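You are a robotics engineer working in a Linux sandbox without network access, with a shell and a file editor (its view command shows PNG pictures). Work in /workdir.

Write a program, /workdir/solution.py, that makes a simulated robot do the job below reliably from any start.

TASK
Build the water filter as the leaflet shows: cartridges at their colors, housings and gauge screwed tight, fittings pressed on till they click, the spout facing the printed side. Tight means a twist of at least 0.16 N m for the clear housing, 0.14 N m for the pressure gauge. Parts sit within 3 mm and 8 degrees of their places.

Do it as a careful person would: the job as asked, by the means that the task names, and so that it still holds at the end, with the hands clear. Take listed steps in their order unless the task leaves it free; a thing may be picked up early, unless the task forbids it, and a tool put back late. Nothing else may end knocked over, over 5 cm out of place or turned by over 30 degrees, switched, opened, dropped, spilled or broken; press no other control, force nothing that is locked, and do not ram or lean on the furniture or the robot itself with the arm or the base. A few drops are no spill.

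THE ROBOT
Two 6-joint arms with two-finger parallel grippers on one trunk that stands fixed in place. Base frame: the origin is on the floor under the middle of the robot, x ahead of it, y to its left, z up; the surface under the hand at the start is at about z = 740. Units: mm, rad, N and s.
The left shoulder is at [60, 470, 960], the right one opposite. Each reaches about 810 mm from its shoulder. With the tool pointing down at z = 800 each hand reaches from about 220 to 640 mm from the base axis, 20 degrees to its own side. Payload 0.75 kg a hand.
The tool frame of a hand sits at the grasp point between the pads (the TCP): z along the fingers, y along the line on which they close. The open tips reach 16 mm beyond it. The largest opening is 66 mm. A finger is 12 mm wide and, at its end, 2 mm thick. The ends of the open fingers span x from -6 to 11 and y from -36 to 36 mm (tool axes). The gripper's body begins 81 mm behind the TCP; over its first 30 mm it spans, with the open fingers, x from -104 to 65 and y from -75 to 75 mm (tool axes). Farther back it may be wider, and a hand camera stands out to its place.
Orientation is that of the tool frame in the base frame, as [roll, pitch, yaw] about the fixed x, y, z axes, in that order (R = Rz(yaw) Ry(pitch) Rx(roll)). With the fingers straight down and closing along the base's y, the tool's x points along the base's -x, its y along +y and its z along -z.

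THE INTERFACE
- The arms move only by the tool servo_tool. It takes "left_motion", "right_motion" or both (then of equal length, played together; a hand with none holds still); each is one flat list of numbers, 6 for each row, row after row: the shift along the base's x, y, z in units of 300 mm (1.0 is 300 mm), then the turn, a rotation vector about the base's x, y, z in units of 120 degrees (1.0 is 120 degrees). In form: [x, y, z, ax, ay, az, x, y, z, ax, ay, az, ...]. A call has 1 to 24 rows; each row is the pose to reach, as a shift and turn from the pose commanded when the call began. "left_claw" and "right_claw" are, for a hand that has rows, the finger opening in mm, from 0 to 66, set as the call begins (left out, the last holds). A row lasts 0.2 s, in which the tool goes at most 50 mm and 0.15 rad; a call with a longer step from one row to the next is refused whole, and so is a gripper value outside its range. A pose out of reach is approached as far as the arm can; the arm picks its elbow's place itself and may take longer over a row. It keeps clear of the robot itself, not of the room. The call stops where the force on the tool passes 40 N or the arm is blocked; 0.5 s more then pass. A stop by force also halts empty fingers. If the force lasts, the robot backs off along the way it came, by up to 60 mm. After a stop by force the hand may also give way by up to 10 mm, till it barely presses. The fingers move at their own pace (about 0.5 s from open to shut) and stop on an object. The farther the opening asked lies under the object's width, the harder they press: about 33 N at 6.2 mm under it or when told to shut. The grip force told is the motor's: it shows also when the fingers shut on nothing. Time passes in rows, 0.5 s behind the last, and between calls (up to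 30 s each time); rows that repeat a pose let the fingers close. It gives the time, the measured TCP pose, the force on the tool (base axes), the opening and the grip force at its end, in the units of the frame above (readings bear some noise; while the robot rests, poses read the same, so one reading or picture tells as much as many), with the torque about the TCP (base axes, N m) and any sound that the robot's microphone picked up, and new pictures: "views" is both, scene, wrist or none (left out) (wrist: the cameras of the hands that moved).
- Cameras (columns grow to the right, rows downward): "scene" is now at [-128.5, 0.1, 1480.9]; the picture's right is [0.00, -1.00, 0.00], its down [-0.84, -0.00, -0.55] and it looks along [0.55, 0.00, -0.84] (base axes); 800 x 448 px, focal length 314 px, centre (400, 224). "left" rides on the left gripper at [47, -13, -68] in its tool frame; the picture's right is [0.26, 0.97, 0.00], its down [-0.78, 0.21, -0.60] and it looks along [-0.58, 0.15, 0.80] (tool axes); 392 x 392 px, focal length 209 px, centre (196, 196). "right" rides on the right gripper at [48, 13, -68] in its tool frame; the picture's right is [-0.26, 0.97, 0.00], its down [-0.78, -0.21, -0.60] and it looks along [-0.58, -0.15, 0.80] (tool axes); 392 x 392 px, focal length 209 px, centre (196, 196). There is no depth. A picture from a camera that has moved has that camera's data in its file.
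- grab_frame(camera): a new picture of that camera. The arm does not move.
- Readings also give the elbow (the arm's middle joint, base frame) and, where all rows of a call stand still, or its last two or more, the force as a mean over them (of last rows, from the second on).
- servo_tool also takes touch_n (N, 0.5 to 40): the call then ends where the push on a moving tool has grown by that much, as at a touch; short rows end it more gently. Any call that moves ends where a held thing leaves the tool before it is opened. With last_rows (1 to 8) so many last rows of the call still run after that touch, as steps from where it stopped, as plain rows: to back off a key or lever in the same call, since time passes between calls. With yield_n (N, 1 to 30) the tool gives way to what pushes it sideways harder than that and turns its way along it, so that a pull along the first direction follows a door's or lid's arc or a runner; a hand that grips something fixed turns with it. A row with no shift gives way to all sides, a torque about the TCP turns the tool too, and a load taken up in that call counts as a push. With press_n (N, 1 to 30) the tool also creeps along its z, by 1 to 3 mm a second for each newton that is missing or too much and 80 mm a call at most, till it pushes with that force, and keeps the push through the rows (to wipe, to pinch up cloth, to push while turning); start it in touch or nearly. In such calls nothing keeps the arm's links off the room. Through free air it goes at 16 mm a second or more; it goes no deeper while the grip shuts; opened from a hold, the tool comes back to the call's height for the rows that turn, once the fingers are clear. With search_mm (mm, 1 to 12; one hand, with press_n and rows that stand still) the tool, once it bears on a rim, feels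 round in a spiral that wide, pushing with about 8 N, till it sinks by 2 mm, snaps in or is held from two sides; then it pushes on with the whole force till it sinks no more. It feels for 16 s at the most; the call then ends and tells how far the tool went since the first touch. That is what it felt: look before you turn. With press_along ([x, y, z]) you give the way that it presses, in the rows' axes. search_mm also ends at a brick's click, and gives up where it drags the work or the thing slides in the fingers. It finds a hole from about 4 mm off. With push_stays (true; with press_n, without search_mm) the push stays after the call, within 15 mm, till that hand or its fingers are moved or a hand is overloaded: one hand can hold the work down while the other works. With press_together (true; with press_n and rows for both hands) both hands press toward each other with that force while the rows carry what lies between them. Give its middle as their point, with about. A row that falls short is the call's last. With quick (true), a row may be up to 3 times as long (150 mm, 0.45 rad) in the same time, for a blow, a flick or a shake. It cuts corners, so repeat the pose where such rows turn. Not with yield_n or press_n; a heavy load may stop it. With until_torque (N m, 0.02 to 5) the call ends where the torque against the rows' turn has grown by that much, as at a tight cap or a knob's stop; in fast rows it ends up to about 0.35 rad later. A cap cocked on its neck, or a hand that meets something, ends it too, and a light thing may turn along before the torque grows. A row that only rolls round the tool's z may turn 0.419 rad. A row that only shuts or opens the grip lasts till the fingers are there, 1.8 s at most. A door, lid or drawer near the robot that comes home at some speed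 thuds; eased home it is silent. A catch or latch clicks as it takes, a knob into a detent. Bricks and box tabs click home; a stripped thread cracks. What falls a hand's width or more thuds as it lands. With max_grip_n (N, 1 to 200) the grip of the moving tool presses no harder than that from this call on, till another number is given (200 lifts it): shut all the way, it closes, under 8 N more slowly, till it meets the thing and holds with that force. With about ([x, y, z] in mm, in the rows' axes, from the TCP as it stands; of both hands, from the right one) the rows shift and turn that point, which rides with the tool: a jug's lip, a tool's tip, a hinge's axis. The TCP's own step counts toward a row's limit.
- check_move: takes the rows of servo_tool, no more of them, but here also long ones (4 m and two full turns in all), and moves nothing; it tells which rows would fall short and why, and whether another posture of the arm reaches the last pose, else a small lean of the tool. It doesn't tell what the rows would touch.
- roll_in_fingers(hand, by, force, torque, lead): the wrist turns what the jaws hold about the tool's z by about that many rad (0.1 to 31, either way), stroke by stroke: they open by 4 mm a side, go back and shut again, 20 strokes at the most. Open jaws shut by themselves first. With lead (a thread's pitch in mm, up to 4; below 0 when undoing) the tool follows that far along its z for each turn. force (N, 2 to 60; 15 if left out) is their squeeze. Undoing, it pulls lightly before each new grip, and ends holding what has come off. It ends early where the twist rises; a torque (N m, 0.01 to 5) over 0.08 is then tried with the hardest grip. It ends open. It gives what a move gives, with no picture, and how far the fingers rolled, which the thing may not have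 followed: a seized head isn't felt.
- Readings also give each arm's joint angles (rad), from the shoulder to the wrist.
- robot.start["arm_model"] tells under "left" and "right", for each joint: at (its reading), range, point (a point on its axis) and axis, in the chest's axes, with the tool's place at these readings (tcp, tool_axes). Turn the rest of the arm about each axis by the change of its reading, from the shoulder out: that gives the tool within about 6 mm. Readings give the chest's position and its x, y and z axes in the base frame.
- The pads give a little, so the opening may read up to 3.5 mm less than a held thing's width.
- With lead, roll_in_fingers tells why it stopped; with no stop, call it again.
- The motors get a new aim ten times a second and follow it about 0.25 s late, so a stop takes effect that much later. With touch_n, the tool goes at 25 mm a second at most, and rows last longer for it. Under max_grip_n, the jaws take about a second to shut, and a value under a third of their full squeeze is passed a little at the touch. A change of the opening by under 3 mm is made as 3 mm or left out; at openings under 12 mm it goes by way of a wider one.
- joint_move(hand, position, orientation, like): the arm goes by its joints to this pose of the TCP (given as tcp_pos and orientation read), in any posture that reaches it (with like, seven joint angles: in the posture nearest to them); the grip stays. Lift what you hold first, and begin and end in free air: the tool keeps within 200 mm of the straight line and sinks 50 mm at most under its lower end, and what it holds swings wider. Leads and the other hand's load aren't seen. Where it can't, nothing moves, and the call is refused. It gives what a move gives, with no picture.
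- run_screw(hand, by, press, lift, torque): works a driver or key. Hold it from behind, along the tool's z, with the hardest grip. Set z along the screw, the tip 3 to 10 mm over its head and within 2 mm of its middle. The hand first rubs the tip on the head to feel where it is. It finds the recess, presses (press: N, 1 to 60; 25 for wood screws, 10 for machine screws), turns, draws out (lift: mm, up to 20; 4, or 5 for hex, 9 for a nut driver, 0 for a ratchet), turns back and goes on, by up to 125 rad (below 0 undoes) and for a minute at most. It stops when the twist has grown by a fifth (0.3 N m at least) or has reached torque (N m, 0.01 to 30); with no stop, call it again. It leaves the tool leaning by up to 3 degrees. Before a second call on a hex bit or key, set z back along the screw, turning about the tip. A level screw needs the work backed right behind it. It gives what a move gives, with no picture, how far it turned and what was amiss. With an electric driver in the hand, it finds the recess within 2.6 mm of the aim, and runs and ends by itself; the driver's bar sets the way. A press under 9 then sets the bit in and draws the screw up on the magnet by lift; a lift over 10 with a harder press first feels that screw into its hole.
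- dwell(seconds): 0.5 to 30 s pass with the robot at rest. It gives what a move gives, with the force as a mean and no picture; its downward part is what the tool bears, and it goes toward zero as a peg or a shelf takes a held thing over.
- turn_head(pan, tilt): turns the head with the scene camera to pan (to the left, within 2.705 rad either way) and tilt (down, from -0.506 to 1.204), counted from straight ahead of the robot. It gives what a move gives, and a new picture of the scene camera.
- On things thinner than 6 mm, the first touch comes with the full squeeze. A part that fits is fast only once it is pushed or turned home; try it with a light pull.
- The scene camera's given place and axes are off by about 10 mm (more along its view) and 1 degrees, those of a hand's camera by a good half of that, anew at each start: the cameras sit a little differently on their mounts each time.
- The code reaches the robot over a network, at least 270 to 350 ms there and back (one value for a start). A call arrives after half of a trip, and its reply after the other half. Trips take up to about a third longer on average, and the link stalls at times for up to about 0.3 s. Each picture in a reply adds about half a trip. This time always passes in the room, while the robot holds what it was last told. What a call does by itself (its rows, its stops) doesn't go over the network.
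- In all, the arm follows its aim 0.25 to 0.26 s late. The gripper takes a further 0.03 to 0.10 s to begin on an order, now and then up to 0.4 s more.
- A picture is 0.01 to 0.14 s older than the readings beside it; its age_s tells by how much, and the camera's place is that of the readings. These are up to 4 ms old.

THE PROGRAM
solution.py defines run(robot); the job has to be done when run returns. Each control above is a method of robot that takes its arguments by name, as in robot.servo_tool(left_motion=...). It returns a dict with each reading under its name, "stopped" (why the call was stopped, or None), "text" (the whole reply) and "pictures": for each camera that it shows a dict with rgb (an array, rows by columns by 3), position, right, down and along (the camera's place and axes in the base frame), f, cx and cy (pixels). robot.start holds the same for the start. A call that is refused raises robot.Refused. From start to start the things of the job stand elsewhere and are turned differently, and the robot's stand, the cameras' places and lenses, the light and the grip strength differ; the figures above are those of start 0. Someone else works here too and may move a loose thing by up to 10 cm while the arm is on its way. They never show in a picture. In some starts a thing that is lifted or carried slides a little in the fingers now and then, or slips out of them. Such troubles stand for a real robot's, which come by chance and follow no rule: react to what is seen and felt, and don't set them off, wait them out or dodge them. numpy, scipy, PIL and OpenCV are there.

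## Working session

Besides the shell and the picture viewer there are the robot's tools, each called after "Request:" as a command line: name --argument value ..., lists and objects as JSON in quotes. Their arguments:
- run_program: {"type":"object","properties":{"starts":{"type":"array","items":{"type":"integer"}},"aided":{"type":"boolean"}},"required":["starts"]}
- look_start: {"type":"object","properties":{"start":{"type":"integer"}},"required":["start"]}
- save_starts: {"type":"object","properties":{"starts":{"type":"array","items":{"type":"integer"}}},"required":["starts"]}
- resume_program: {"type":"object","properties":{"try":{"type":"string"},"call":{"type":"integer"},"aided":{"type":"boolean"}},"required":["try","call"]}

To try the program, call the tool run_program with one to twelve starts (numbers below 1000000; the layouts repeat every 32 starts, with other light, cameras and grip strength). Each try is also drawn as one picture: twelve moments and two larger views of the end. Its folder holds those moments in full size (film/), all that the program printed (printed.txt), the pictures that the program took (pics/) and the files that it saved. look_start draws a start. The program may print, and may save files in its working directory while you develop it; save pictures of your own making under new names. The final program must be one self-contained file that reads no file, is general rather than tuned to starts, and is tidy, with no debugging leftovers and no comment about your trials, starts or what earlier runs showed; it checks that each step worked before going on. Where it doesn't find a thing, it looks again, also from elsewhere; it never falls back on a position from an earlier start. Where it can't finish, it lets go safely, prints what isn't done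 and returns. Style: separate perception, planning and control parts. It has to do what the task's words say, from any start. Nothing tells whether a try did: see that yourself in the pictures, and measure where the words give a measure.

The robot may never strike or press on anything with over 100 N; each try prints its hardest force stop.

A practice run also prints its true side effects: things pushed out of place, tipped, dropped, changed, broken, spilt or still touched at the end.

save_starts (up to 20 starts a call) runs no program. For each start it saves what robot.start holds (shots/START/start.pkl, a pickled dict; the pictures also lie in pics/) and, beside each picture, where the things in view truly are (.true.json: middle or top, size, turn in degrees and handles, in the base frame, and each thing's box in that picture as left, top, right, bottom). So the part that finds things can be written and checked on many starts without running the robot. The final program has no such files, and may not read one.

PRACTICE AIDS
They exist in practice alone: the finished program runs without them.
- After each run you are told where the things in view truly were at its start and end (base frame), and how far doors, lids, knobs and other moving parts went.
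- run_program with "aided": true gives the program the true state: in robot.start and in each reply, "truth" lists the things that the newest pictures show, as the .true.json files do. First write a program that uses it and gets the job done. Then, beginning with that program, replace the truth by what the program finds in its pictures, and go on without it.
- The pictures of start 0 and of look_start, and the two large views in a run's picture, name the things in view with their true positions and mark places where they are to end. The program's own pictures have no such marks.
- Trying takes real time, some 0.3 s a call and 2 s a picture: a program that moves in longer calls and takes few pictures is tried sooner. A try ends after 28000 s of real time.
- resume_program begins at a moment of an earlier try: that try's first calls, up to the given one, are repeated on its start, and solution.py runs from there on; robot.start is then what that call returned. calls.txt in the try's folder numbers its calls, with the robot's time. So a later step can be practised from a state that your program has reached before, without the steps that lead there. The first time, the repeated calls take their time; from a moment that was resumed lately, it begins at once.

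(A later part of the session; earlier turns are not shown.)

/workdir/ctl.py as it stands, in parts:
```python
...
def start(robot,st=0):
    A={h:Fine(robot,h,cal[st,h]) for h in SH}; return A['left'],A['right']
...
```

Request:
run_program --starts '[152,153,154,155,156,157,158,159,160,161,162,163]'

```text
start 152: the program ran to its end; ended at 2434 s after 1344 calls; force stops 0; side effects: none; picture: runs/058_start152/film.png
truly, at the start (base frame, mm): filter base middle [378.0, 1.0, 775.0], turned 143.0 degrees; rubber seal middle [324.0, 275.0, 744.0], turned -154.0 degrees; white cartridge middle [665.0, 284.0, 785.0], turned 177.0 degrees; blue centering cap middle [595.0, -65.0, 748.0], turned 99.0 degrees; rubber seal middle [315.0, 196.0, 744.0], turned -123.0 degrees; black cartridge middle [486.0, 368.0, 785.0], turned 119.0 degrees; blue centering cap middle [283.0, 339.0, 748.0], turned -13.0 degrees; rubber seal middle [615.0, 498.0, 744.0], turned -75.0 degrees; orange cartridge middle [396.0, 280.0, 785.0], turned 111.0 degrees; blue centering cap middle [330.0, 450.0, 748.0], turned -23.0 degrees; inlet elbow middle [386.0, -216.0, 749.0], turned 172.0 degrees; red port cap middle [290.0, -334.0, 749.0], turned 175.0 degrees; green flow knob middle [464.0, -447.0, 751.0], turned -102.0 degrees; pressure gauge middle [439.0, -322.0, 756.0], turned 104.0 degrees; clear housing middle [520.0, -211.0, 768.0], turned -163.0 degrees; clear housing middle [562.0, -303.0, 768.0], turned 164.0 degrees
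truly, at the end (base frame, mm): filter base middle [325.0, 19.0, 775.0], turned 89.0 degrees; white cartridge middle [295.0, -69.0, 834.0], turned 130.0 degrees; black cartridge middle [297.0, 19.0, 834.0], turned 74.0 degrees; orange cartridge middle [298.0, 108.0, 834.0], turned 94.0 degrees; red port cap middle [369.0, 18.0, 776.0], turned -95.0 degrees; green flow knob middle [370.0, 80.0, 777.0], turned 152.0 degrees; pressure gauge middle [367.0, -44.0, 782.0], turned 134.0 degrees; clear housing middle [295.0, -69.0, 832.0], turned -29.0 degrees; clear housing middle [297.0, 19.0, 832.0], turned -17.0 degrees; clear housing middle [298.0, 107.0, 832.0], turned -106.0 degrees; chrome spout middle [389.0, 143.0, 833.0], turned 93.0 degrees
The filter is built.

start 153: the program ran to its end; ended at 2763 s after 1548 calls; force stops 0; side effects: none; picture: runs/058_start153/film.png
truly, at the start (base frame, mm): filter base middle [378.0, 88.0, 775.0], turned -28.0 degrees; rubber seal middle [448.0, 262.0, 744.0], turned 35.0 degrees; white cartridge middle [433.0, 363.0, 785.0], turned 43.0 degrees; blue centering cap middle [309.0, 267.0, 748.0], turned -113.0 degrees; rubber seal middle [360.0, 516.0, 744.0], turned 79.0 degrees; black cartridge middle [569.0, 391.0, 785.0], turned 132.0 degrees; blue centering cap middle [352.0, 445.0, 748.0], turned -159.0 degrees; rubber seal middle [300.0, 344.0, 744.0], turned 74.0 degrees; orange cartridge middle [512.0, 277.0, 785.0], turned -146.0 degrees; blue centering cap middle [627.0, 477.0, 748.0], turned -94.0 degrees; inlet elbow middle [446.0, -116.0, 749.0], turned -60.0 degrees; red port cap middle [292.0, -74.0, 749.0], turned 159.0 degrees; green flow knob middle [349.0, -150.0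, 751.0], turned -164.0 degrees; pressure gauge middle [480.0, -252.0, 756.0], turned -112.0 degrees; clear housing middle [652.0, -178.0, 768.0], turned -4.0 degrees; clear housing middle [663.0, -307.0, 768.0], turned 137.0 degrees
truly, at the end (base frame, mm): filter base middle [374.0, 56.0, 775.0], turned 51.0 degrees; white cartridge middle [297.0, 5.0, 834.0], turned -11.0 degrees; black cartridge middle [353.0, 73.0, 834.0], turned 79.0 degrees; orange cartridge middle [408.0, 142.0, 834.0], turned -171.0 degrees; inlet elbow middle [325.0, -75.0, 781.0], turned 50.0 degrees; red port cap middle [408.0, 28.0, 776.0], turned -109.0 degrees; green flow knob middle [447.0, 76.0, 777.0], turned 67.0 degrees; pressure gauge middle [369.0, -20.0, 782.0], turned -106.0 degrees; clear housing middle [408.0, 142.0, 832.0], turned -120.0 degrees; clear housing middle [352.0, 73.0, 832.0], turned -98.0 degrees; clear housing middle [297.0, 5.0, 832.0], turned 35.0 degrees; chrome spout middle [500.0, 113.0, 833.0], turned 49.0 degrees
Mishap: the red port cap is not where it was
The filter is built.

start 154: the program ran to its end; ended at 2663 s after 1478 calls; force stops 0; side effects: none; picture: runs/058_start154/film.png
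truly, at the start (base frame, mm): filter base middle [540.0, -39.0, 775.0], turned 97.0 degrees; rubber seal middle [314.0, 323.0, 744.0], turned -40.0 degrees; white cartridge middle [637.0, 181.0, 785.0], turned -160.0 degrees; blue centering cap middle [427.0, 194.0, 748.0], turned 141.0 degrees; rubber seal middle [578.0, 264.0, 744.0], turned -153.0 degrees; black cartridge middle [504.0, 356.0, 785.0], turned 125.0 degrees; blue centering cap middle [281.0, -34.0, 748.0], turned 40.0 degrees; rubber seal middle [409.0, -43.0, 744.0], turned 110.0 degrees; orange cartridge middle [564.0, 204.0, 785.0], turned -17.0 degrees; blue centering cap middle [423.0, 281.0, 748.0], turned 41.0 degrees; inlet elbow middle [396.0, -182.0, 749.0], turned 11.0 degrees; red port cap middle [635.0, -384.0, 749.0], turned 89.0 degrees; green flow knob middle [298.0, -282.0, 751.0], turned -29.0 degrees; pressure gauge middle [473.0, -417.0, 756.0], turned -102.0 degrees; clear housing middle [473.0, -274.0, 768.0], turned 177.0 degrees; clear housing middle [640.0, -303.0, 805.0], turned -82.0 degrees
truly, at the end (base frame, mm): filter base middle [337.0, -25.0, 775.0], turned 91.0 degrees; rubber seal middle [310.0, -25.0, 785.0], turned -64.0 degrees; white cartridge middle [310.0, -113.0, 834.0], turned 155.0 degrees; rubber seal middle [309.0, 63.0, 785.0], turned -126.0 degrees; black cartridge middle [309.0, -25.0, 834.0], turned 65.0 degrees; orange cartridge middle [308.0, 64.0, 834.0], turned -46.0 degrees; red port cap middle [381.0, -24.0, 776.0], turned -16.0 degrees; green flow knob middle [381.0, 38.0, 777.0], turned 136.0 degrees; pressure gauge middle [382.0, -86.0, 782.0], turned -86.0 degrees; clear housing middle [309.0, -25.0, 832.0], turned 105.0 degrees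; clear housing middle [310.0, -113.0, 832.0], turned -66.0 degrees; clear housing middle [309.0, 63.0, 832.0], turned 121.0 degrees; chrome spout middle [398.0, 100.0, 833.0], turned 89.0 degrees
Mishap: the rubber seal is not where it was
Mishap: the spout is not where it was
Mishap: the spout is not where it was
The filter is built.

start 155: the program ran to its end; ended at 2656 s after 1467 calls; force stops 0; side effects: none; picture: runs/058_start155/film.png
truly, at the start (base frame, mm): filter base middle [587.0, 48.0, 775.0], turned 100.0 degrees; rubber seal middle [376.0, 177.0, 744.0], turned 31.0 degrees; white cartridge middle [640.0, 387.0, 785.0], turned 84.0 degrees; blue centering cap middle [383.0, 99.0, 748.0], turned 70.0 degrees; rubber seal middle [385.0, 267.0, 744.0], turned -160.0 degrees; black cartridge middle [729.0, 477.0, 785.0], turned 162.0 degrees; blue centering cap middle [558.0, 291.0, 748.0], turned -111.0 degrees; rubber seal middle [571.0, 523.0, 744.0], turned -92.0 degrees; orange cartridge middle [665.0, 296.0, 785.0], turned -41.0 degrees; blue centering cap middle [455.0, 404.0, 748.0], turned -68.0 degrees; inlet elbow middle [327.0, 11.0, 749.0], turned 23.0 degrees; red port cap middle [451.0, -40.0, 749.0], turned -117.0 degrees; green flow knob middle [393.0, 0.0, 751.0], turned 25.0 degrees; pressure gauge middle [368.0, -257.0, 756.0], turned 30.0 degrees; clear housing middle [541.0, -192.0, 805.0], turned -104.0 degrees; clear housing middle [687.0, -280.0, 768.0], turned 56.0 degrees
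truly, at the end (base frame, mm): filter base middle [487.0, 302.0, 775.0], turned 90.0 degrees; white cartridge middle [459.0, 215.0, 834.0], turned 53.0 degrees; black cartridge middle [458.0, 303.0, 834.0], turned 180.0 degrees; orange cartridge middle [458.0, 390.0, 834.0], turned 154.0 degrees; inlet elbow middle [531.0, 170.0, 781.0], turned 90.0 degrees; red port cap middle [531.0, 302.0, 776.0], turned -57.0 degrees; green flow knob middle [531.0, 364.0, 777.0], turned 70.0 degrees; pressure gauge middle [531.0, 240.0, 782.0], turned 90.0 degrees; clear housing middle [459.0, 214.0, 832.0], turned -44.0 degrees; clear housing middle [459.0, 390.0, 832.0], turned -84.0 degrees; clear housing middle [459.0, 302.0, 832.0], turned -20.0 degrees; chrome spout middle [549.0, 427.0, 833.0], turned 92.0 degrees
Mishap: stopped in row 5 (left hand): the held thing left the tool; the commanded pose is now the measured one
The filter is built.

start 156: the program ran to its end; ended at 2750 s after 1589 calls; force stops 0; side effects: none; picture: runs/058_start156/film.png
truly, at the start (base frame, mm): filter base middle [453.0, -36.0, 775.0], turned -165.0 degrees; rubber seal middle [374.0, 283.0, 744.0], turned -102.0 degrees; white cartridge middle [452.0, 247.0, 785.0], turned -162.0 degrees; blue centering cap middle [657.0, 388.0, 748.0], turned 161.0 degrees; black cartridge middle [516.0, 373.0, 785.0], turned -132.0 degrees; blue centering cap middle [468.0, 122.0, 748.0], turned 78.0 degrees; rubber seal middle [343.0, 440.0, 744.0], turned -105.0 degrees; orange cartridge middle [570.0, 203.0, 785.0], turned -18.0 degrees; blue centering cap middle [626.0, 310.0, 748.0], turned 87.0 degrees; inlet elbow middle [627.0, -390.0, 749.0], turned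 -9.0 degrees; red port cap middle [450.0, -341.0, 749.0], turned -87.0 degrees; green flow knob middle [479.0, -187.0, 751.0], turned -2.0 degrees; pressure gauge middle [621.0, -303.0, 756.0], turned -38.0 degrees; clear housing middle [662.0, -219.0, 768.0], turned -9.0 degrees; clear housing middle [515.0, -294.0, 768.0], turned 90.0 degrees; clear housing middle [755.0, -425.0, 768.0], turned -140.0 degrees
truly, at the end (base frame, mm): filter base middle [335.0, 56.0, 775.0], turned 90.0 degrees; white cartridge middle [307.0, -32.0, 834.0], turned 180.0 degrees; black cartridge middle [306.0, 56.0, 834.0], turned -176.0 degrees; orange cartridge middle [307.0, 144.0, 834.0], turned -47.0 degrees; inlet elbow middle [379.0, -77.0, 781.0], turned 90.0 degrees; red port cap middle [379.0, 56.0, 776.0], turned -42.0 degrees; green flow knob middle [379.0, 118.0, 777.0], turned -179.0 degrees; pressure gauge middle [379.0, -6.0, 782.0], turned 7.0 degrees; clear housing middle [307.0, 144.0, 832.0], turned -3.0 degrees; clear housing middle [307.0, 56.0, 832.0], turned -106.0 degrees; clear housing middle [307.0, -32.0, 832.0], turned 8.0 degrees; chrome spout middle [396.0, 181.0, 833.0], turned 92.0 degrees
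The filter is built.

start 157: the program ran to its end; ended at 2871 s after 1587 calls; force stops 0; side effects: none; picture: runs/058_start157/film.png
truly, at the start (base frame, mm): filter base middle [496.0, 24.0, 775.0], turned 107.0 degrees; rubber seal middle [236.0, 290.0, 744.0], turned -4.0 degrees; white cartridge middle [653.0, 239.0, 785.0], turned 87.0 degrees; blue centering cap middle [317.0, 20.0, 748.0], turned -5.0 degrees; rubber seal middle [440.0, 242.0, 744.0], turned 11.0 degrees; black cartridge middle [503.0, 416.0, 785.0], turned -80.0 degrees; blue centering cap middle [291.0, 88.0, 748.0], turned 0.0 degrees; rubber seal middle [379.0, 287.0, 744.0], turned 36.0 degrees; orange cartridge middle [528.0, 238.0, 785.0], turned -114.0 degrees; blue centering cap middle [302.0, 189.0, 748.0], turned -76.0 degrees; inlet elbow middle [430.0, -206.0, 749.0], turned -31.0 degrees; red port cap middle [345.0, -129.0, 749.0], turned -66.0 degrees; green flow knob middle [363.0, -325.0, 751.0], turned -116.0 degrees; pressure gauge middle [303.0, -255.0, 756.0], turned 113.0 degrees; clear housing middle [542.0, -216.0, 768.0], turned 58.0 degrees; clear housing middle [593.0, -369.0, 768.0], turned -87.0 degrees
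truly, at the end (base frame, mm): filter base middle [374.0, 62.0, 775.0], turned 67.0 degrees; white cartridge middle [314.0, -8.0, 834.0], turned 35.0 degrees; black cartridge middle [349.0, 73.0, 834.0], turned -132.0 degrees; orange cartridge middle [382.0, 154.0, 834.0], turned -122.0 degrees; inlet elbow middle [364.0, -78.0, 781.0], turned 68.0 degrees; red port cap middle [415.0, 45.0, 776.0], turned 106.0 degrees; green flow knob middle [439.0, 102.0, 777.0], turned 146.0 degrees; clear housing middle [383.0, 154.0, 832.0], turned 16.0 degrees; clear housing middle [349.0, 73.0, 832.0], turned -143.0 degrees; clear housing middle [315.0, -9.0, 832.0], turned -23.0 degrees; chrome spout middle [480.0, 152.0, 833.0], turned 68.0 degrees
Mishap: the blue cap is not where it was
The filter is built.

start 158: the program ran to its end; ended at 2833 s after 1548 calls; force stops 0; side effects: none; picture: runs/058_start158/film.png
truly, at the start (base frame, mm): filter base middle [542.0, -45.0, 775.0], turned -92.0 degrees; rubber seal middle [309.0, 210.0, 744.0], turned 24.0 degrees; white cartridge middle [555.0, 203.0, 785.0], turned -13.0 degrees; blue centering cap middle [382.0, -53.0, 748.0], turned -167.0 degrees; rubber seal middle [647.0, 424.0, 744.0], turned 64.0 degrees; black cartridge middle [623.0, 279.0, 785.0], turned -8.0 degrees; blue centering cap middle [518.0, 301.0, 748.0], turned 105.0 degrees; rubber seal middle [659.0, 203.0, 744.0], turned 47.0 degrees; orange cartridge middle [403.0, 118.0, 785.0], turned 171.0 degrees; blue centering cap middle [372.0, 285.0, 748.0], turned -135.0 degrees; inlet elbow middle [429.0, -155.0, 749.0], turned -133.0 degrees; red port cap middle [305.0, -82.0, 749.0], turned -140.0 degrees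; green flow knob middle [320.0, -376.0, 751.0], turned 61.0 degrees; pressure gauge middle [321.0, -285.0, 756.0], turned 92.0 degrees; clear housing middle [506.0, -282.0, 768.0], turned 97.0 degrees; clear housing middle [504.0, -417.0, 768.0], turned 13.0 degrees
truly, at the end (base frame, mm): filter base middle [344.0, -25.0, 775.0], turned -89.0 degrees; white cartridge middle [369.0, 64.0, 834.0], turned -28.0 degrees; black cartridge middle [372.0, -24.0, 834.0], turned -50.0 degrees; blue centering cap middle [372.0, -24.0, 882.0], turned 59.0 degrees; orange cartridge middle [374.0, -112.0, 834.0], turned -97.0 degrees; blue centering cap middle [374.0, -112.0, 882.0], turned 60.0 degrees; inlet elbow middle [297.0, 107.0, 781.0], turned -89.0 degrees; red port cap middle [300.0, -26.0, 776.0], turned -138.0 degrees; green flow knob middle [301.0, -88.0, 777.0], turned 107.0 degrees; pressure gauge middle [298.0, 36.0, 782.0], turned 123.0 degrees; clear housing middle [370.0, 64.0, 832.0], turned -102.0 degrees; clear housing middle [374.0, -112.0, 832.0], turned 76.0 degrees; clear housing middle [372.0, -24.0, 832.0], turned 122.0 degrees; chrome spout middle [285.0, -149.0, 833.0], turned -91.0 degrees
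The filter is built.

start 159: the program ran to its end; ended at 2629 s after 1493 calls; force stops 0; side effects: none; picture: runs/058_start159/film.png
truly, at the start (base frame, mm): filter base middle [472.0, 178.0, 775.0], turned -96.0 degrees; rubber seal middle [501.0, 537.0, 744.0], turned -122.0 degrees; white cartridge middle [608.0, 432.0, 785.0], turned -149.0 degrees; blue centering cap middle [327.0, 341.0, 748.0], turned 131.0 degrees; rubber seal middle [281.0, 205.0, 744.0], turned 74.0 degrees; black cartridge middle [305.0, 508.0, 785.0], turned 108.0 degrees; blue centering cap middle [279.0, 589.0, 748.0], turned 135.0 degrees; rubber seal middle [478.0, 481.0, 744.0], turned -27.0 degrees; orange cartridge middle [499.0, 399.0, 785.0], turned -5.0 degrees; blue centering cap middle [239.0, 350.0, 748.0], turned 103.0 degrees; inlet elbow middle [336.0, 38.0, 749.0], turned 107.0 degrees; red port cap middle [365.0, -145.0, 749.0], turned 24.0 degrees; green flow knob middle [390.0, -88.0, 751.0], turned 144.0 degrees; pressure gauge middle [307.0, -94.0, 756.0], turned -38.0 degrees; clear housing middle [524.0, -23.0, 768.0], turned 143.0 degrees; clear housing middle [580.0, -168.0, 768.0], turned -14.0 degrees
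truly, at the end (base frame, mm): filter base middle [454.0, 199.0, 775.0], turned -98.0 degrees; white cartridge middle [494.0, 283.0, 834.0], turned -171.0 degrees; black cartridge middle [482.0, 195.0, 834.0], turned 55.0 degrees; orange cartridge middle [470.0, 108.0, 834.0], turned -86.0 degrees; inlet elbow middle [429.0, 337.0, 781.0], turned -98.0 degrees; red port cap middle [410.0, 205.0, 776.0], turned 1.0 degrees; green flow knob middle [402.0, 144.0, 777.0], turned 122.0 degrees; pressure gauge middle [419.0, 267.0, 782.0], turned -16.0 degrees; clear housing middle [482.0, 195.0, 832.0], turned -156.0 degrees; clear housing middle [469.0, 108.0, 832.0], turned -53.0 degrees; clear housing middle [494.0, 282.0, 832.0], turned 10.0 degrees; chrome spout middle [376.0, 84.0, 833.0], turned -95.0 degrees
The filter is built.

start 160: the program ran to its end; ended at 2905 s after 1565 calls; force stops 0; side effects: none; picture: runs/058_start160/film.png
truly, at the start (base frame, mm): filter base middle [432.0, 57.0, 775.0], turned -90.0 degrees; rubber seal middle [306.0, 459.0, 744.0], turned -147.0 degrees; white cartridge middle [601.0, 367.0, 785.0], turned 104.0 degrees; blue centering cap middle [289.0, 189.0, 748.0], turned -48.0 degrees; rubber seal middle [408.0, 413.0, 744.0], turned 44.0 degrees; black cartridge middle [635.0, 476.0, 785.0], turned 85.0 degrees; blue centering cap middle [351.0, 335.0, 748.0], turned -115.0 degrees; rubber seal middle [271.0, 365.0, 744.0], turned 120.0 degrees; orange cartridge middle [609.0, 170.0, 785.0], turned -153.0 degrees; blue centering cap middle [513.0, 328.0, 748.0], turned 21.0 degrees; inlet elbow middle [235.0, 102.0, 749.0], turned -106.0 degrees; red port cap middle [288.0, 48.0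, 749.0], turned -126.0 degrees; green flow knob middle [309.0, -224.0, 751.0], turned -172.0 degrees; pressure gauge middle [396.0, -260.0, 756.0], turned 146.0 degrees; clear housing middle [599.0, -63.0, 768.0], turned 103.0 degrees; clear housing middle [666.0, -195.0, 768.0], turned -10.0 degrees
truly, at the end (base frame, mm): filter base middle [374.0, 133.0, 775.0], turned -80.0 degrees; white cartridge middle [385.0, 225.0, 834.0], turned 85.0 degrees; black cartridge middle [401.0, 139.0, 834.0], turned 34.0 degrees; orange cartridge middle [417.0, 52.0, 834.0], turned -172.0 degrees; inlet elbow middle [306.0, 256.0, 781.0], turned -80.0 degrees; red port cap middle [330.0, 125.0, 776.0], turned -176.0 degrees; green flow knob middle [342.0, 64.0, 777.0], turned -162.0 degrees; pressure gauge middle [319.0, 186.0, 782.0], turned 67.0 degrees; clear housing middle [401.0, 138.0, 832.0], turned 1.0 degrees; clear housing middle [417.0, 52.0, 832.0], turned 180.0 degrees; clear housing middle [385.0, 225.0, 832.0], turned 25.0 degrees; chrome spout middle [335.0, 0.0, 833.0], turned -79.0 degrees
Mishap: the inlet elbow is not where it was
Mishap: the inlet elbow is not where it was
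Mishap: the rubber seal has turned too far in the fingers
Mishap: the clear housing is not where it was
The filter is built.

start 161: the program ran to its end; ended at 2951 s after 1634 calls; force stops 0; side effects: none; picture: runs/058_start161/film.png
truly, at the start (base frame, mm): filter base middle [479.0, -22.0, 775.0], turned 90.0 degrees; rubber seal middle [359.0, 66.0, 744.0], turned -109.0 degrees; white cartridge middle [670.0, 235.0, 785.0], turned -91.0 degrees; blue centering cap middle [622.0, 14.0, 748.0], turned 171.0 degrees; rubber seal middle [412.0, 159.0, 744.0], turned -4.0 degrees; black cartridge middle [638.0, 517.0, 785.0], turned -148.0 degrees; blue centering cap middle [506.0, 291.0, 748.0], turned 7.0 degrees; rubber seal middle [359.0, 215.0, 744.0], turned 110.0 degrees; orange cartridge middle [526.0, 219.0, 785.0], turned 51.0 degrees; blue centering cap middle [630.0, 370.0, 748.0], turned 87.0 degrees; inlet elbow middle [341.0, -77.0, 749.0], turned 48.0 degrees; red port cap middle [455.0, -232.0, 749.0], turned -111.0 degrees; green flow knob middle [346.0, 2.0, 751.0], turned 5.0 degrees; pressure gauge middle [579.0, -228.0, 756.0], turned 129.0 degrees; clear housing middle [633.0, -126.0, 768.0], turned 176.0 degrees; clear housing middle [728.0, -257.0, 768.0], turned -133.0 degrees
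truly, at the end (base frame, mm): filter base middle [398.0, -23.0, 775.0], turned 87.0 degrees; white cartridge middle [366.0, -110.0, 834.0], turned -109.0 degrees; black cartridge middle [370.0, -21.0, 834.0], turned 149.0 degrees; orange cartridge middle [375.0, 66.0, 834.0], turned 32.0 degrees; inlet elbow middle [435.0, -158.0, 781.0], turned 87.0 degrees; red port cap middle [442.0, -26.0, 776.0], turned 5.0 degrees; green flow knob middle [446.0, 36.0, 777.0], turned -118.0 degrees; pressure gauge middle [439.0, -88.0, 782.0], turned 156.0 degrees; clear housing middle [365.0, -109.0, 832.0], turned 26.0 degrees; clear housing middle [370.0, -22.0, 832.0], turned -33.0 degrees; clear housing middle [375.0, 66.0, 832.0], turned -146.0 degrees; chrome spout middle [467.0, 99.0, 833.0], turned 91.0 degrees
The filter is built.

start 162: the program ran to its end; ended at 3089 s after 1667 calls; force stops 0; side effects: none; picture: runs/058_start162/film.png
truly, at the start (base frame, mm): filter base middle [483.0, 32.0, 775.0], turned -11.0 degrees; rubber seal middle [337.0, 189.0, 744.0], turned 138.0 degrees; white cartridge middle [437.0, 535.0, 785.0], turned 54.0 degrees; blue centering cap middle [479.0, 275.0, 748.0], turned 50.0 degrees; rubber seal middle [399.0, 189.0, 744.0], turned 178.0 degrees; black cartridge middle [661.0, 556.0, 785.0], turned -9.0 degrees; blue centering cap middle [363.0, 299.0, 748.0], turned 68.0 degrees; rubber seal middle [547.0, 668.0, 744.0], turned 33.0 degrees; orange cartridge middle [619.0, 349.0, 785.0], turned 136.0 degrees; blue centering cap middle [323.0, 569.0, 748.0], turned -141.0 degrees; inlet elbow middle [459.0, 207.0, 749.0], turned -16.0 degrees; red port cap middle [292.0, -270.0, 749.0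], turned -154.0 degrees; green flow knob middle [323.0, -192.0, 751.0], turned -170.0 degrees; pressure gauge middle [435.0, -111.0, 756.0], turned -16.0 degrees; clear housing middle [706.0, -150.0, 768.0], turned 137.0 degrees; clear housing middle [545.0, -154.0, 768.0], turned -75.0 degrees
truly, at the end (base frame, mm): filter base middle [394.0, 46.0, 775.0], turned 58.0 degrees; white cartridge middle [323.0, -14.0, 834.0], turned -24.0 degrees; black cartridge middle [370.0, 61.0, 834.0], turned -76.0 degrees; orange cartridge middle [416.0, 135.0, 834.0], turned 104.0 degrees; inlet elbow middle [361.0, -90.0, 781.0], turned 59.0 degrees; red port cap middle [431.0, 23.0, 776.0], turned 40.0 degrees; green flow knob middle [464.0, 75.0, 777.0], turned 64.0 degrees; pressure gauge middle [398.0, -30.0, 782.0], turned -34.0 degrees; clear housing middle [416.0, 136.0, 832.0], turned -48.0 degrees; clear housing middle [323.0, -14.0, 832.0], turned -47.0 degrees; clear housing middle [370.0, 61.0, 832.0], turned -139.0 degrees; chrome spout middle [512.0, 120.0, 833.0], turned 61.0 degrees
Mishap: the inlet elbow is not where it was
Mishap: stopped in row 6 (left hand): the held thing left the tool; the commanded pose is now the measured one
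The filter is built.

start 163: the program ran to its end; ended at 3081 s after 1668 calls; force stops 0; side effects: none; picture: runs/058_start163/film.png
truly, at the start (base frame, mm): filter base middle [429.0, -40.0, 775.0], turned 176.0 degrees; rubber seal middle [589.0, 182.0, 744.0], turned -179.0 degrees; white cartridge middle [389.0, 231.0, 785.0], turned -54.0 degrees; blue centering cap middle [269.0, 103.0, 748.0], turned 14.0 degrees; rubber seal middle [426.0, 349.0, 744.0], turned -48.0 degrees; black cartridge middle [266.0, 304.0, 785.0], turned 88.0 degrees; blue centering cap middle [523.0, 255.0, 748.0], turned -27.0 degrees; rubber seal middle [272.0, 230.0, 744.0], turned 73.0 degrees; orange cartridge middle [497.0, 165.0, 785.0], turned -12.0 degrees; blue centering cap middle [517.0, 345.0, 748.0], turned -41.0 degrees; inlet elbow middle [361.0, -155.0, 749.0], turned -10.0 degrees; red port cap middle [245.0, -256.0, 749.0], turned 28.0 degrees; green flow knob middle [288.0, -187.0, 751.0], turned -142.0 degrees; pressure gauge middle [502.0, -336.0, 756.0], turned -65.0 degrees; clear housing middle [554.0, -209.0, 768.0], turned 50.0 degrees; clear housing middle [651.0, -329.0, 768.0], turned -170.0 degrees
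truly, at the end (base frame, mm): filter base middle [337.0, 26.0, 775.0], turned 78.0 degrees; white cartridge middle [291.0, -55.0, 834.0], turned -96.0 degrees; black cartridge middle [309.0, 31.0, 834.0], turned -140.0 degrees; orange cartridge middle [327.0, 118.0, 834.0], turned -77.0 degrees; inlet elbow middle [353.0, -113.0, 781.0], turned 78.0 degrees; red port cap middle [380.0, 17.0, 776.0], turned -88.0 degrees; green flow knob middle [393.0, 78.0, 777.0], turned 72.0 degrees; pressure gauge middle [367.0, -44.0, 782.0], turned -48.0 degrees; clear housing middle [327.0, 118.0, 832.0], turned -90.0 degrees; clear housing middle [309.0, 32.0, 832.0], turned -12.0 degrees; clear housing middle [292.0, -54.0, 832.0], turned -12.0 degrees; chrome spout middle [423.0, 135.0, 833.0], turned 79.0 degrees
Mishap: the rubber seal of stage 3 does not sit well
Mishap: stopped in row 7 (left hand): the held thing left the tool; the commanded pose is now the measured one
Mishap: stopped in row 5 (left hand): the held thing left the tool; the commanded pose is now the measured one
The filter is built.
```

```bash
cd /workdir; ls runs/058_start152 runs/058_start152/film; for s in 152 154 157; do tail -4 runs/058_start$s/calls.txt | cut -c1-200; done
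```

```text
runs/058_start152:
calls.txt
film
film.png
pics
printed.txt
solution.py

runs/058_start152/film:
00_0s.png
01_91s.png
02_227s.png
03_391s.png
04_657s.png
05_857s.png
06_1107s.png
07_1339s.png
08_1743s.png
09_1967s.png
10_2235s.png
11_2434s.png
1341 2425.5 s servo_tool
1342 2427.1 s servo_tool
1343 2432.6 s servo_tool
1344 2433.6 s joint_move
1475 2654.1 s servo_tool
1476 2658.6 s servo_tool
1477 2662.0 s servo_tool
1478 2663.1 s joint_move
1584 2862.2 s servo_tool
1585 2866.7 s servo_tool
1586 2869.5 s servo_tool
1587 2870.5 s joint_move
```

View /workdir/runs/058_start152/film.png

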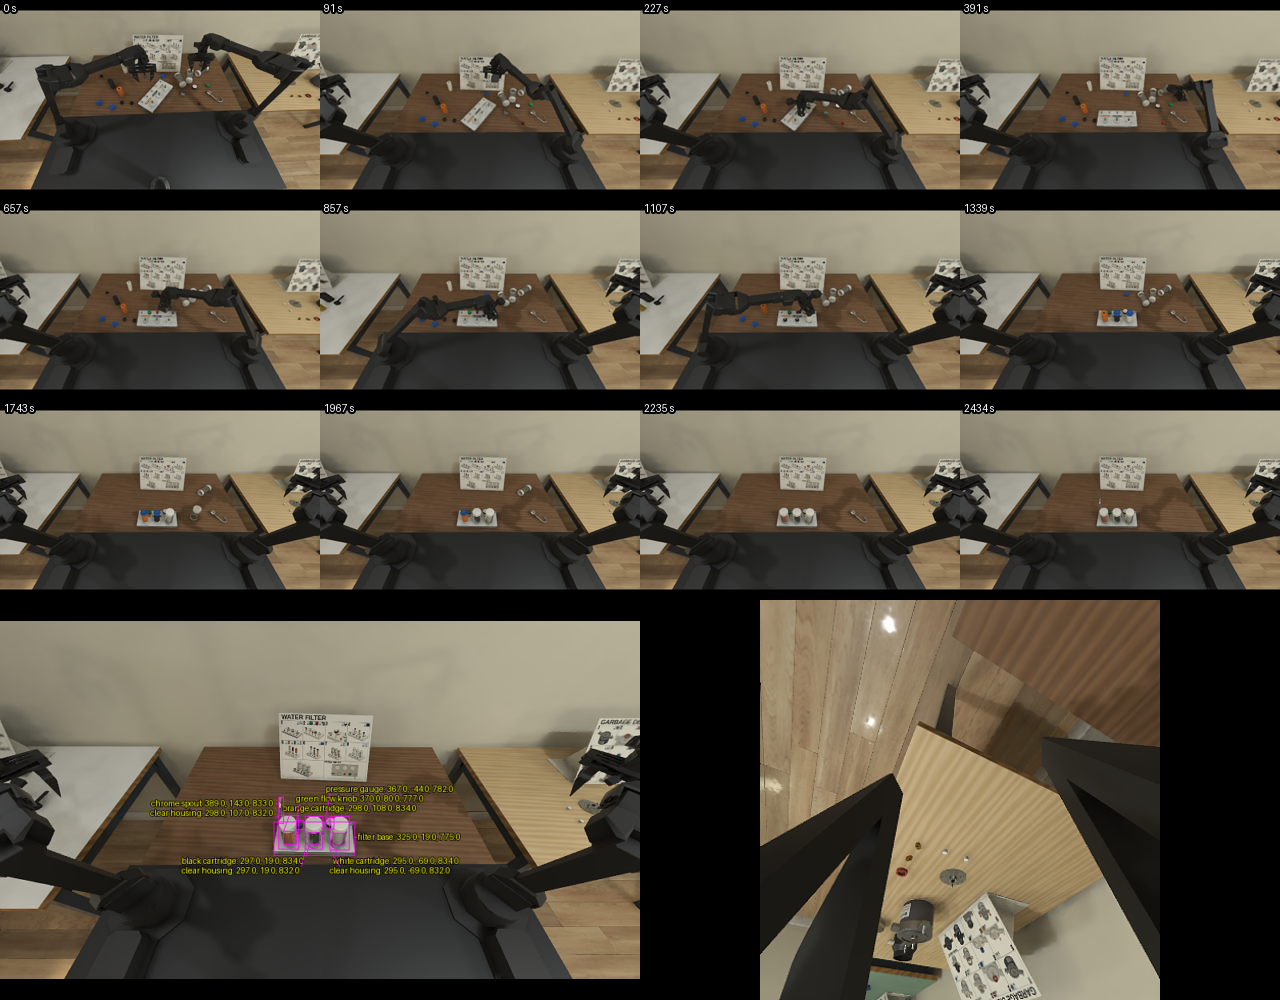

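```bash
cd /workdir; cat > probe.py <<'EOF'
import numpy as np
def run(robot):
    seen={}
    def note(r):
        for t in r.get("truth",[]) or []:
            m=t.get("middle") or t.get("top")
            seen[(t.get("name"),tuple(int(round(v/6)) for v in m))]=t
    note(robot.start)
    base=[t for t in robot.start["truth"] if "base" in t["name"]][0]
    x,y,_=base["middle"]
    for hand,dy in (("right",-60),("left",60)):
        home=(robot.start[hand+"_tcp_pos"],robot.start[hand+"_orientation"])
        for dx,ddy in ((30,dy),(-20,2*dy),(70,2*dy)):
            try:
                robot.joint_move(hand=hand,position=[x+dx,y+ddy,1010],orientation=[np.pi,0,np.pi])
                note(robot.grab_frame(camera=hand))
            except robot.Refused as e:
                print("refused",str(e)[:80])
        try: robot.joint_move(hand=hand,position=list(map(float,home[0])),orientation=list(map(float,home[1])))
        except robot.Refused as e: print("refused",str(e)[:80])
    for (n,_),t in sorted(seen.items()):
        print(n,{k:v for k,v in t.items() if k not in("name","box","size","handles")})
EOF
cp probe.py solution.py
```

```text
(no output)
```

Request:
resume_program --try "058_start152" --call 1344 --aided true

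```text
start 152: the program crashed; ended at 2434 s after 0 calls; force stops 0; side effects: none; picture: runs/059_start152/film.png
truly, at the start (base frame, mm): filter base middle [378.0, 1.0, 775.0], turned 143.0 degrees; rubber seal middle [324.0, 275.0, 744.0], turned -154.0 degrees; white cartridge middle [665.0, 284.0, 785.0], turned 177.0 degrees; blue centering cap middle [595.0, -65.0, 748.0], turned 99.0 degrees; rubber seal middle [315.0, 196.0, 744.0], turned -123.0 degrees; black cartridge middle [486.0, 368.0, 785.0], turned 119.0 degrees; blue centering cap middle [283.0, 339.0, 748.0], turned -13.0 degrees; rubber seal middle [615.0, 498.0, 744.0], turned -75.0 degrees; orange cartridge middle [396.0, 280.0, 785.0], turned 111.0 degrees; blue centering cap middle [330.0, 450.0, 748.0], turned -23.0 degrees; inlet elbow middle [386.0, -216.0, 749.0], turned 172.0 degrees; red port cap middle [290.0, -334.0, 749.0], turned 175.0 degrees; green flow knob middle [464.0, -447.0, 751.0], turned -102.0 degrees; pressure gauge middle [439.0, -322.0, 756.0], turned 104.0 degrees; clear housing middle [520.0, -211.0, 768.0], turned -163.0 degrees; clear housing middle [562.0, -303.0, 768.0], turned 164.0 degrees
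truly, at the end (base frame, mm): filter base middle [325.0, 19.0, 775.0], turned 89.0 degrees; rubber seal middle [298.0, 107.0, 785.0], turned 134.0 degrees; white cartridge middle [295.0, -69.0, 834.0], turned 130.0 degrees; blue centering cap middle [299.0, 107.0, 882.0], turned 128.0 degrees; rubber seal middle [297.0, 19.0, 785.0], turned -96.0 degrees; black cartridge middle [297.0, 19.0, 834.0], turned 74.0 degrees; blue centering cap middle [297.0, 19.0, 882.0], turned -45.0 degrees; orange cartridge middle [298.0, 108.0, 834.0], turned 94.0 degrees; green flow knob middle [370.0, 80.0, 777.0], turned 152.0 degrees; pressure gauge middle [367.0, -44.0, 782.0], turned 134.0 degrees; clear housing middle [295.0, -69.0, 832.0], turned -29.0 degrees; clear housing middle [297.0, 19.0, 832.0], turned -17.0 degrees; clear housing middle [298.0, 107.0, 832.0], turned -106.0 degrees; chrome spout middle [389.0, 143.0, 833.0], turned 93.0 degrees
Traceback (most recent call last):
  File "solution.py", line 8, in run
    note(robot.start)
    ~~~~^^^^^^^^^^^^^
  File "solution.py", line 7, in note
    seen[(t.get("name"),tuple(int(round(v/6)) for v in m))]=t
                                                       ^
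TypeError: 'NoneType' object is not iterable
```

```bash
cd /workdir; f=$(ls shots/*/pics/*scene*.true.json | head -1); head -c 700 $f
```

```text
{"time_s": 0.0, "things": [{"name": "filter base", "centre": [432.0, 57.0, 775.0], "size": [300.0, 136.0, 70.0], "yaw": -90.0, "tilt": 0, "foot_top_z": [740.0, 810.0], "box": [323, 179, 432, 222]}, {"name": "rubber seal", "centre": [306.0, 459.0, 744.0], "size": [30.0, 29.0, 9.0], "yaw": -147.0, "tilt": 0, "foot_top_z": [740.0, 749.0], "box": [222, 234, 235, 245]}, {"name": "white cartridge", "centre": [601.0, 367.0, 785.0], "size": [40.0, 40.0, 90.0], "yaw": 104.0, "tilt": 0, "foot_top_z": [740.0, 830.0], "box": [268, 138, 290, 165]}, {"name": "blue centering cap", "centre": [289.0, 189.0, 748.0], "size": [47.0, 47.0, 17.0], "yaw": -48.0, "tilt": 0, "foot_top_z": [740.0, 757.0], "box": [319
```

```bash
cd /workdir; sed -i 's/t.get("middle") or t.get("top")/t["centre"]/; s/base\["middle"\]/base["centre"]/; s/"name","box","size","handles"/"name","box","size","handles","foot_top_z"/' probe.py; cp probe.py solution.py
```

```text
(no output)
```

Request:
resume_program --try "058_start152" --call 1344 --aided true

```text
start 152: the program ran to its end; ended at 2455 s after 14 calls; force stops 0; side effects: none; picture: runs/060_start152/film.png
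truly, at the start (base frame, mm): filter base middle [378.0, 1.0, 775.0], turned 143.0 degrees; rubber seal middle [324.0, 275.0, 744.0], turned -154.0 degrees; white cartridge middle [665.0, 284.0, 785.0], turned 177.0 degrees; blue centering cap middle [595.0, -65.0, 748.0], turned 99.0 degrees; rubber seal middle [315.0, 196.0, 744.0], turned -123.0 degrees; black cartridge middle [486.0, 368.0, 785.0], turned 119.0 degrees; blue centering cap middle [283.0, 339.0, 748.0], turned -13.0 degrees; rubber seal middle [615.0, 498.0, 744.0], turned -75.0 degrees; orange cartridge middle [396.0, 280.0, 785.0], turned 111.0 degrees; blue centering cap middle [330.0, 450.0, 748.0], turned -23.0 degrees; inlet elbow middle [386.0, -216.0, 749.0], turned 172.0 degrees; red port cap middle [290.0, -334.0, 749.0], turned 175.0 degrees; green flow knob middle [464.0, -447.0, 751.0], turned -102.0 degrees; pressure gauge middle [439.0, -322.0, 756.0], turned 104.0 degrees; clear housing middle [520.0, -211.0, 768.0], turned -163.0 degrees; clear housing middle [562.0, -303.0, 768.0], turned 164.0 degrees
truly, at the end (base frame, mm): filter base middle [325.0, 19.0, 775.0], turned 89.0 degrees; white cartridge middle [295.0, -69.0, 834.0], turned 130.0 degrees; black cartridge middle [297.0, 19.0, 834.0], turned 74.0 degrees; orange cartridge middle [298.0, 108.0, 834.0], turned 94.0 degrees; red port cap middle [369.0, 18.0, 776.0], turned -95.0 degrees; green flow knob middle [370.0, 80.0, 777.0], turned 152.0 degrees; pressure gauge middle [367.0, -44.0, 782.0], turned 134.0 degrees; clear housing middle [295.0, -69.0, 832.0], turned -29.0 degrees; clear housing middle [297.0, 19.0, 832.0], turned -17.0 degrees; clear housing middle [298.0, 107.0, 832.0], turned -106.0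 degrees; chrome spout middle [389.0, 143.0, 833.0], turned 93.0 degrees
black cartridge {'centre': [297.0, 19.0, 834.0], 'yaw': 74.0, 'tilt': 0}
chrome spout {'centre': [389.0, 143.0, 833.0], 'yaw': 93.0, 'tilt': 0}
clear housing {'centre': [295.0, -69.0, 832.0], 'yaw': -29.0, 'tilt': 0}
clear housing {'centre': [297.0, 19.0, 832.0], 'yaw': -17.0, 'tilt': 0}
clear housing {'centre': [298.0, 107.0, 832.0], 'yaw': -106.0, 'tilt': 0}
filter base {'centre': [325.0, 19.0, 775.0], 'yaw': 89.0, 'tilt': 0}
green flow knob {'centre': [370.0, 80.0, 777.0], 'yaw': 152.0, 'tilt': 0}
inlet elbow {'centre': [366.0, -115.0, 781.0], 'yaw': 89.0, 'tilt': 0}
leaflet {'centre': [749.0, -27.0, 873.0], 'yaw': -93.0, 'tilt': 0}
orange cartridge {'centre': [298.0, 108.0, 834.0], 'yaw': 94.0, 'tilt': 0}
pressure gauge {'centre': [367.0, -44.0, 782.0], 'yaw': 134.0, 'tilt': 0}
red port cap {'centre': [369.0, 18.0, 776.0], 'yaw': -95.0, 'tilt': 0}
white cartridge {'centre': [295.0, -69.0, 834.0], 'yaw': 130.0, 'tilt': 0}
```

```bash
cd /workdir; for s in 154 157; do echo $s; grep -n roll_in runs/058_start$s/calls.txt | cut -c1-60 | head -12; ls runs/058_start$s/pics | tail -6; done; sed -n 1,40p t111.py
```

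```text
154
964_right.json
964_right.png
968_right.json
968_right.png
972_right.json
972_right.png
157
969_right.json
969_right.png
971_right.json
971_right.png
979_right.json
979_right.png
import glob,cv2,sys,numpy as np,re
r,a,b=sys.argv[1],int(sys.argv[2]),int(sys.argv[3]); cols=int(sys.argv[4]) if len(sys.argv)>4 else 6
F=sorted((int(re.search(r'/(\d+)_\w+\.png',f).group(1)),f) for f in glob.glob('runs/%s/pics/*.png'%r))
ims=[];S=1500//cols
for n,f in F:
    if a<=n<=b and 'scene' not in f:
        im=cv2.resize(cv2.imread(f)[::-1,::-1],(S,S),interpolation=cv2.INTER_AREA); cv2.putText(im,f.split('/')[-1][:-4],(3,14),0,.5,(0,255,255)); ims.append(im)
while len(ims)%cols: ims.append(np.zeros_like(ims[0]))
cv2.imwrite('v/a.png',np.vstack([np.hstack(ims[i:i+cols]) for i in range(0,len(ims),cols)]))
```

```bash
cd /workdir; for s in 154 157; do echo $s; awk '{print $4}' runs/058_start$s/calls.txt | sort | uniq -c; ls runs/058_start$s/film; ls runs/058_start$s/pics/*.png | wc -l;  done; grep -n "def screw" -A45 src/50_job.py | head -120
```

```text
154
     45 joint_move
   1403 servo_tool
     30 turn_head
00_0s.png
01_135s.png
02_280s.png
03_553s.png
04_823s.png
05_1022s.png
06_1292s.png
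07_1560s.png
08_1855s.png
09_2127s.png
10_2385s.png
11_2663s.png
179
157
     45 joint_move
   1511 servo_tool
     31 turn_head
00_0s.png
01_106s.png
02_262s.png
03_456s.png
04_782s.png
05_1034s.png
06_1294s.png
07_1672s.png
08_2049s.png
09_2332s.png
10_2615s.png
11_2871s.png
180
543:    def screw(self, place):
544-        """Turns the part on, stroke by stroke, until it is tight."""
545-        world, thing = self.world, place.part
546-        height, opening = SCREW_GRIPS[thing.kind]
547-        found = self.planner.screwing(carry(world.base.pose, (*place.xy, height)), opening, self.planner.relief(thing))
548-        if found is None:
549-            raise Mishap(f'no hand can turn the {place}')
550-        arm, first, last = self.use(found[0]), *found[1:]
551-
552-        def stance(z, roll):
553-            return np.r_[arm.posture(pose(*carry(world.base.pose, (*place.xy, z))) @ rot_y(np.pi))[:5], roll]
554-
555-        def bear_down(force):
556-            arm.send([arm.strain(stance(arm.tool[2, 3] - TABLE_Z, arm.q[5]), (0, 0, -force), TCP)])
557-
558-        self.travel(arm, stance(height + HOVER, first), opening)
559-        self.look_at_base(arm)
560-        T = world.calibration.tool(arm.hand, stance(height, first))
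561-        arm.settle(raised(T, HOVER), TCP, 1.0, 4)
562-        place.seen = False
563-        arm.line(T, 6)
564-        for _ in range(int(5.5 * 2 * np.pi / (last - first)) + 2):
565-            arm.settle(T, TCP)
566-            arm.grip(20)
567-            if abs(arm.width - 2 * thing.kind.radius) > 5:
568-                raise Mishap(f'the fingers missed the {place}')
569-            while arm.q[5] < last - 0.1:
570-                bear_down(3)
571-                if not arm.roll(min(60 * DEG, last - arm.q[5]), 0.15, until_torque=0.15):
572-                    bear_down(8)
573-                    place.fixed = self.tighten(arm)
574-                    if place.fixed:
575-                        arm.open(opening)
576-                        arm.line(raised(T @ rot_z(arm.q[5] - first), HOVER), 8)
577-                        return
578-            arm.relax()
579-            arm.open(opening)
580-            arm.roll(first - arm.command[5], 0.39)
581-        raise Mishap(f'the {place} does not get tight')
582-
583-    @staticmethod
584-    def tighten(arm):
585-        """Raises the twist well over what counts as tight; False if the part just turns on."""
586-        start = arm.q[5]
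587-        arm.grip(200)
588-        while arm.twisting() < SCREW_TORQUE and arm.q[5] < min(start + 20 * DEG, JOINT_HIGH[5] - 4 * DEG):
```

```bash
cd /workdir; for s in 154 157; do echo $s; grep turn_head runs/058_start$s/calls.txt | tr '\n' ';'; echo; done; python3 - <<'EOF'
import cv2,numpy as np
ims=[cv2.imread(f'/workdir/runs/058_start{s}/film/{f}') for s,f in ((154,'04_823s.png'),(154,'11_2663s.png'),(157,'04_782s.png'),(157,'11_2871s.png'))]
print([i.shape for i in ims])
h,w=ims[0].shape[:2]
ims=[cv2.resize(i[int(h*.25):int(h*.75),int(w*.3):int(w*.7)],None,fx=2.2,fy=2.2,interpolation=cv2.INTER_CUBIC) for i in ims]
cv2.imwrite('/workdir/v/a.png',np.vstack([np.hstack(ims[:2]),np.hstack(ims[2:])]))
EOF
```

```text
154
7 14.1 s turn_head;40 135.2 s turn_head;85 251.9 s turn_head;109 307.9 s turn_head;135 362.7 s turn_head;172 437.5 s turn_head;173 443.8 s turn_head;201 497.6 s turn_head;263 589.7 s turn_head;302 660.0 s turn_head;355 742.7 s turn_head;470 937.3 s turn_head;480 959.2 s turn_head;513 1021.5 s turn_head;545 1080.5 s turn_head;584 1146.7 s turn_head;635 1224.4 s turn_head;680 1292.0 s turn_head;716 1350.7 s turn_head;756 1410.8 s turn_head;824 1504.4 s turn_head;859 1559.8 s turn_head;1006 1799.7 s turn_head;1033 1854.8 s turn_head;1169 2073.6 s turn_head;1195 2127.3 s turn_head;1332 2352.9 s turn_head;1344 2384.9 s turn_head;1360 2431.6 s turn_head;1398 2505.1 s turn_head;
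157
7 14.1 s turn_head;41 145.9 s turn_head;88 269.1 s turn_head;126 344.2 s turn_head;137 378.4 s turn_head;174 456.3 s turn_head;210 524.7 s turn_head;211 530.9 s turn_head;237 586.9 s turn_head;290 668.3 s turn_head;379 807.5 s turn_head;424 885.1 s turn_head;552 1094.0 s turn_head;590 1158.4 s turn_head;623 1222.8 s turn_head;663 1293.7 s turn_head;705 1361.1 s turn_head;747 1424.5 s turn_head;787 1485.2 s turn_head;820 1542.3 s turn_head;855 1601.9 s turn_head;896 1671.5 s turn_head;921 1726.2 s turn_head;1081 1978.2 s turn_head;1117 2049.2 s turn_head;1254 2271.8 s turn_head;1284 2332.2 s turn_head;1314 2390.8 s turn_head;1454 2615.2 s turn_head;1485 2679.8 s turn_head;1517 2741.6 s turn_head;
[(400, 640, 3), (400, 640, 3), (400, 640, 3), (400, 640, 3)]
```

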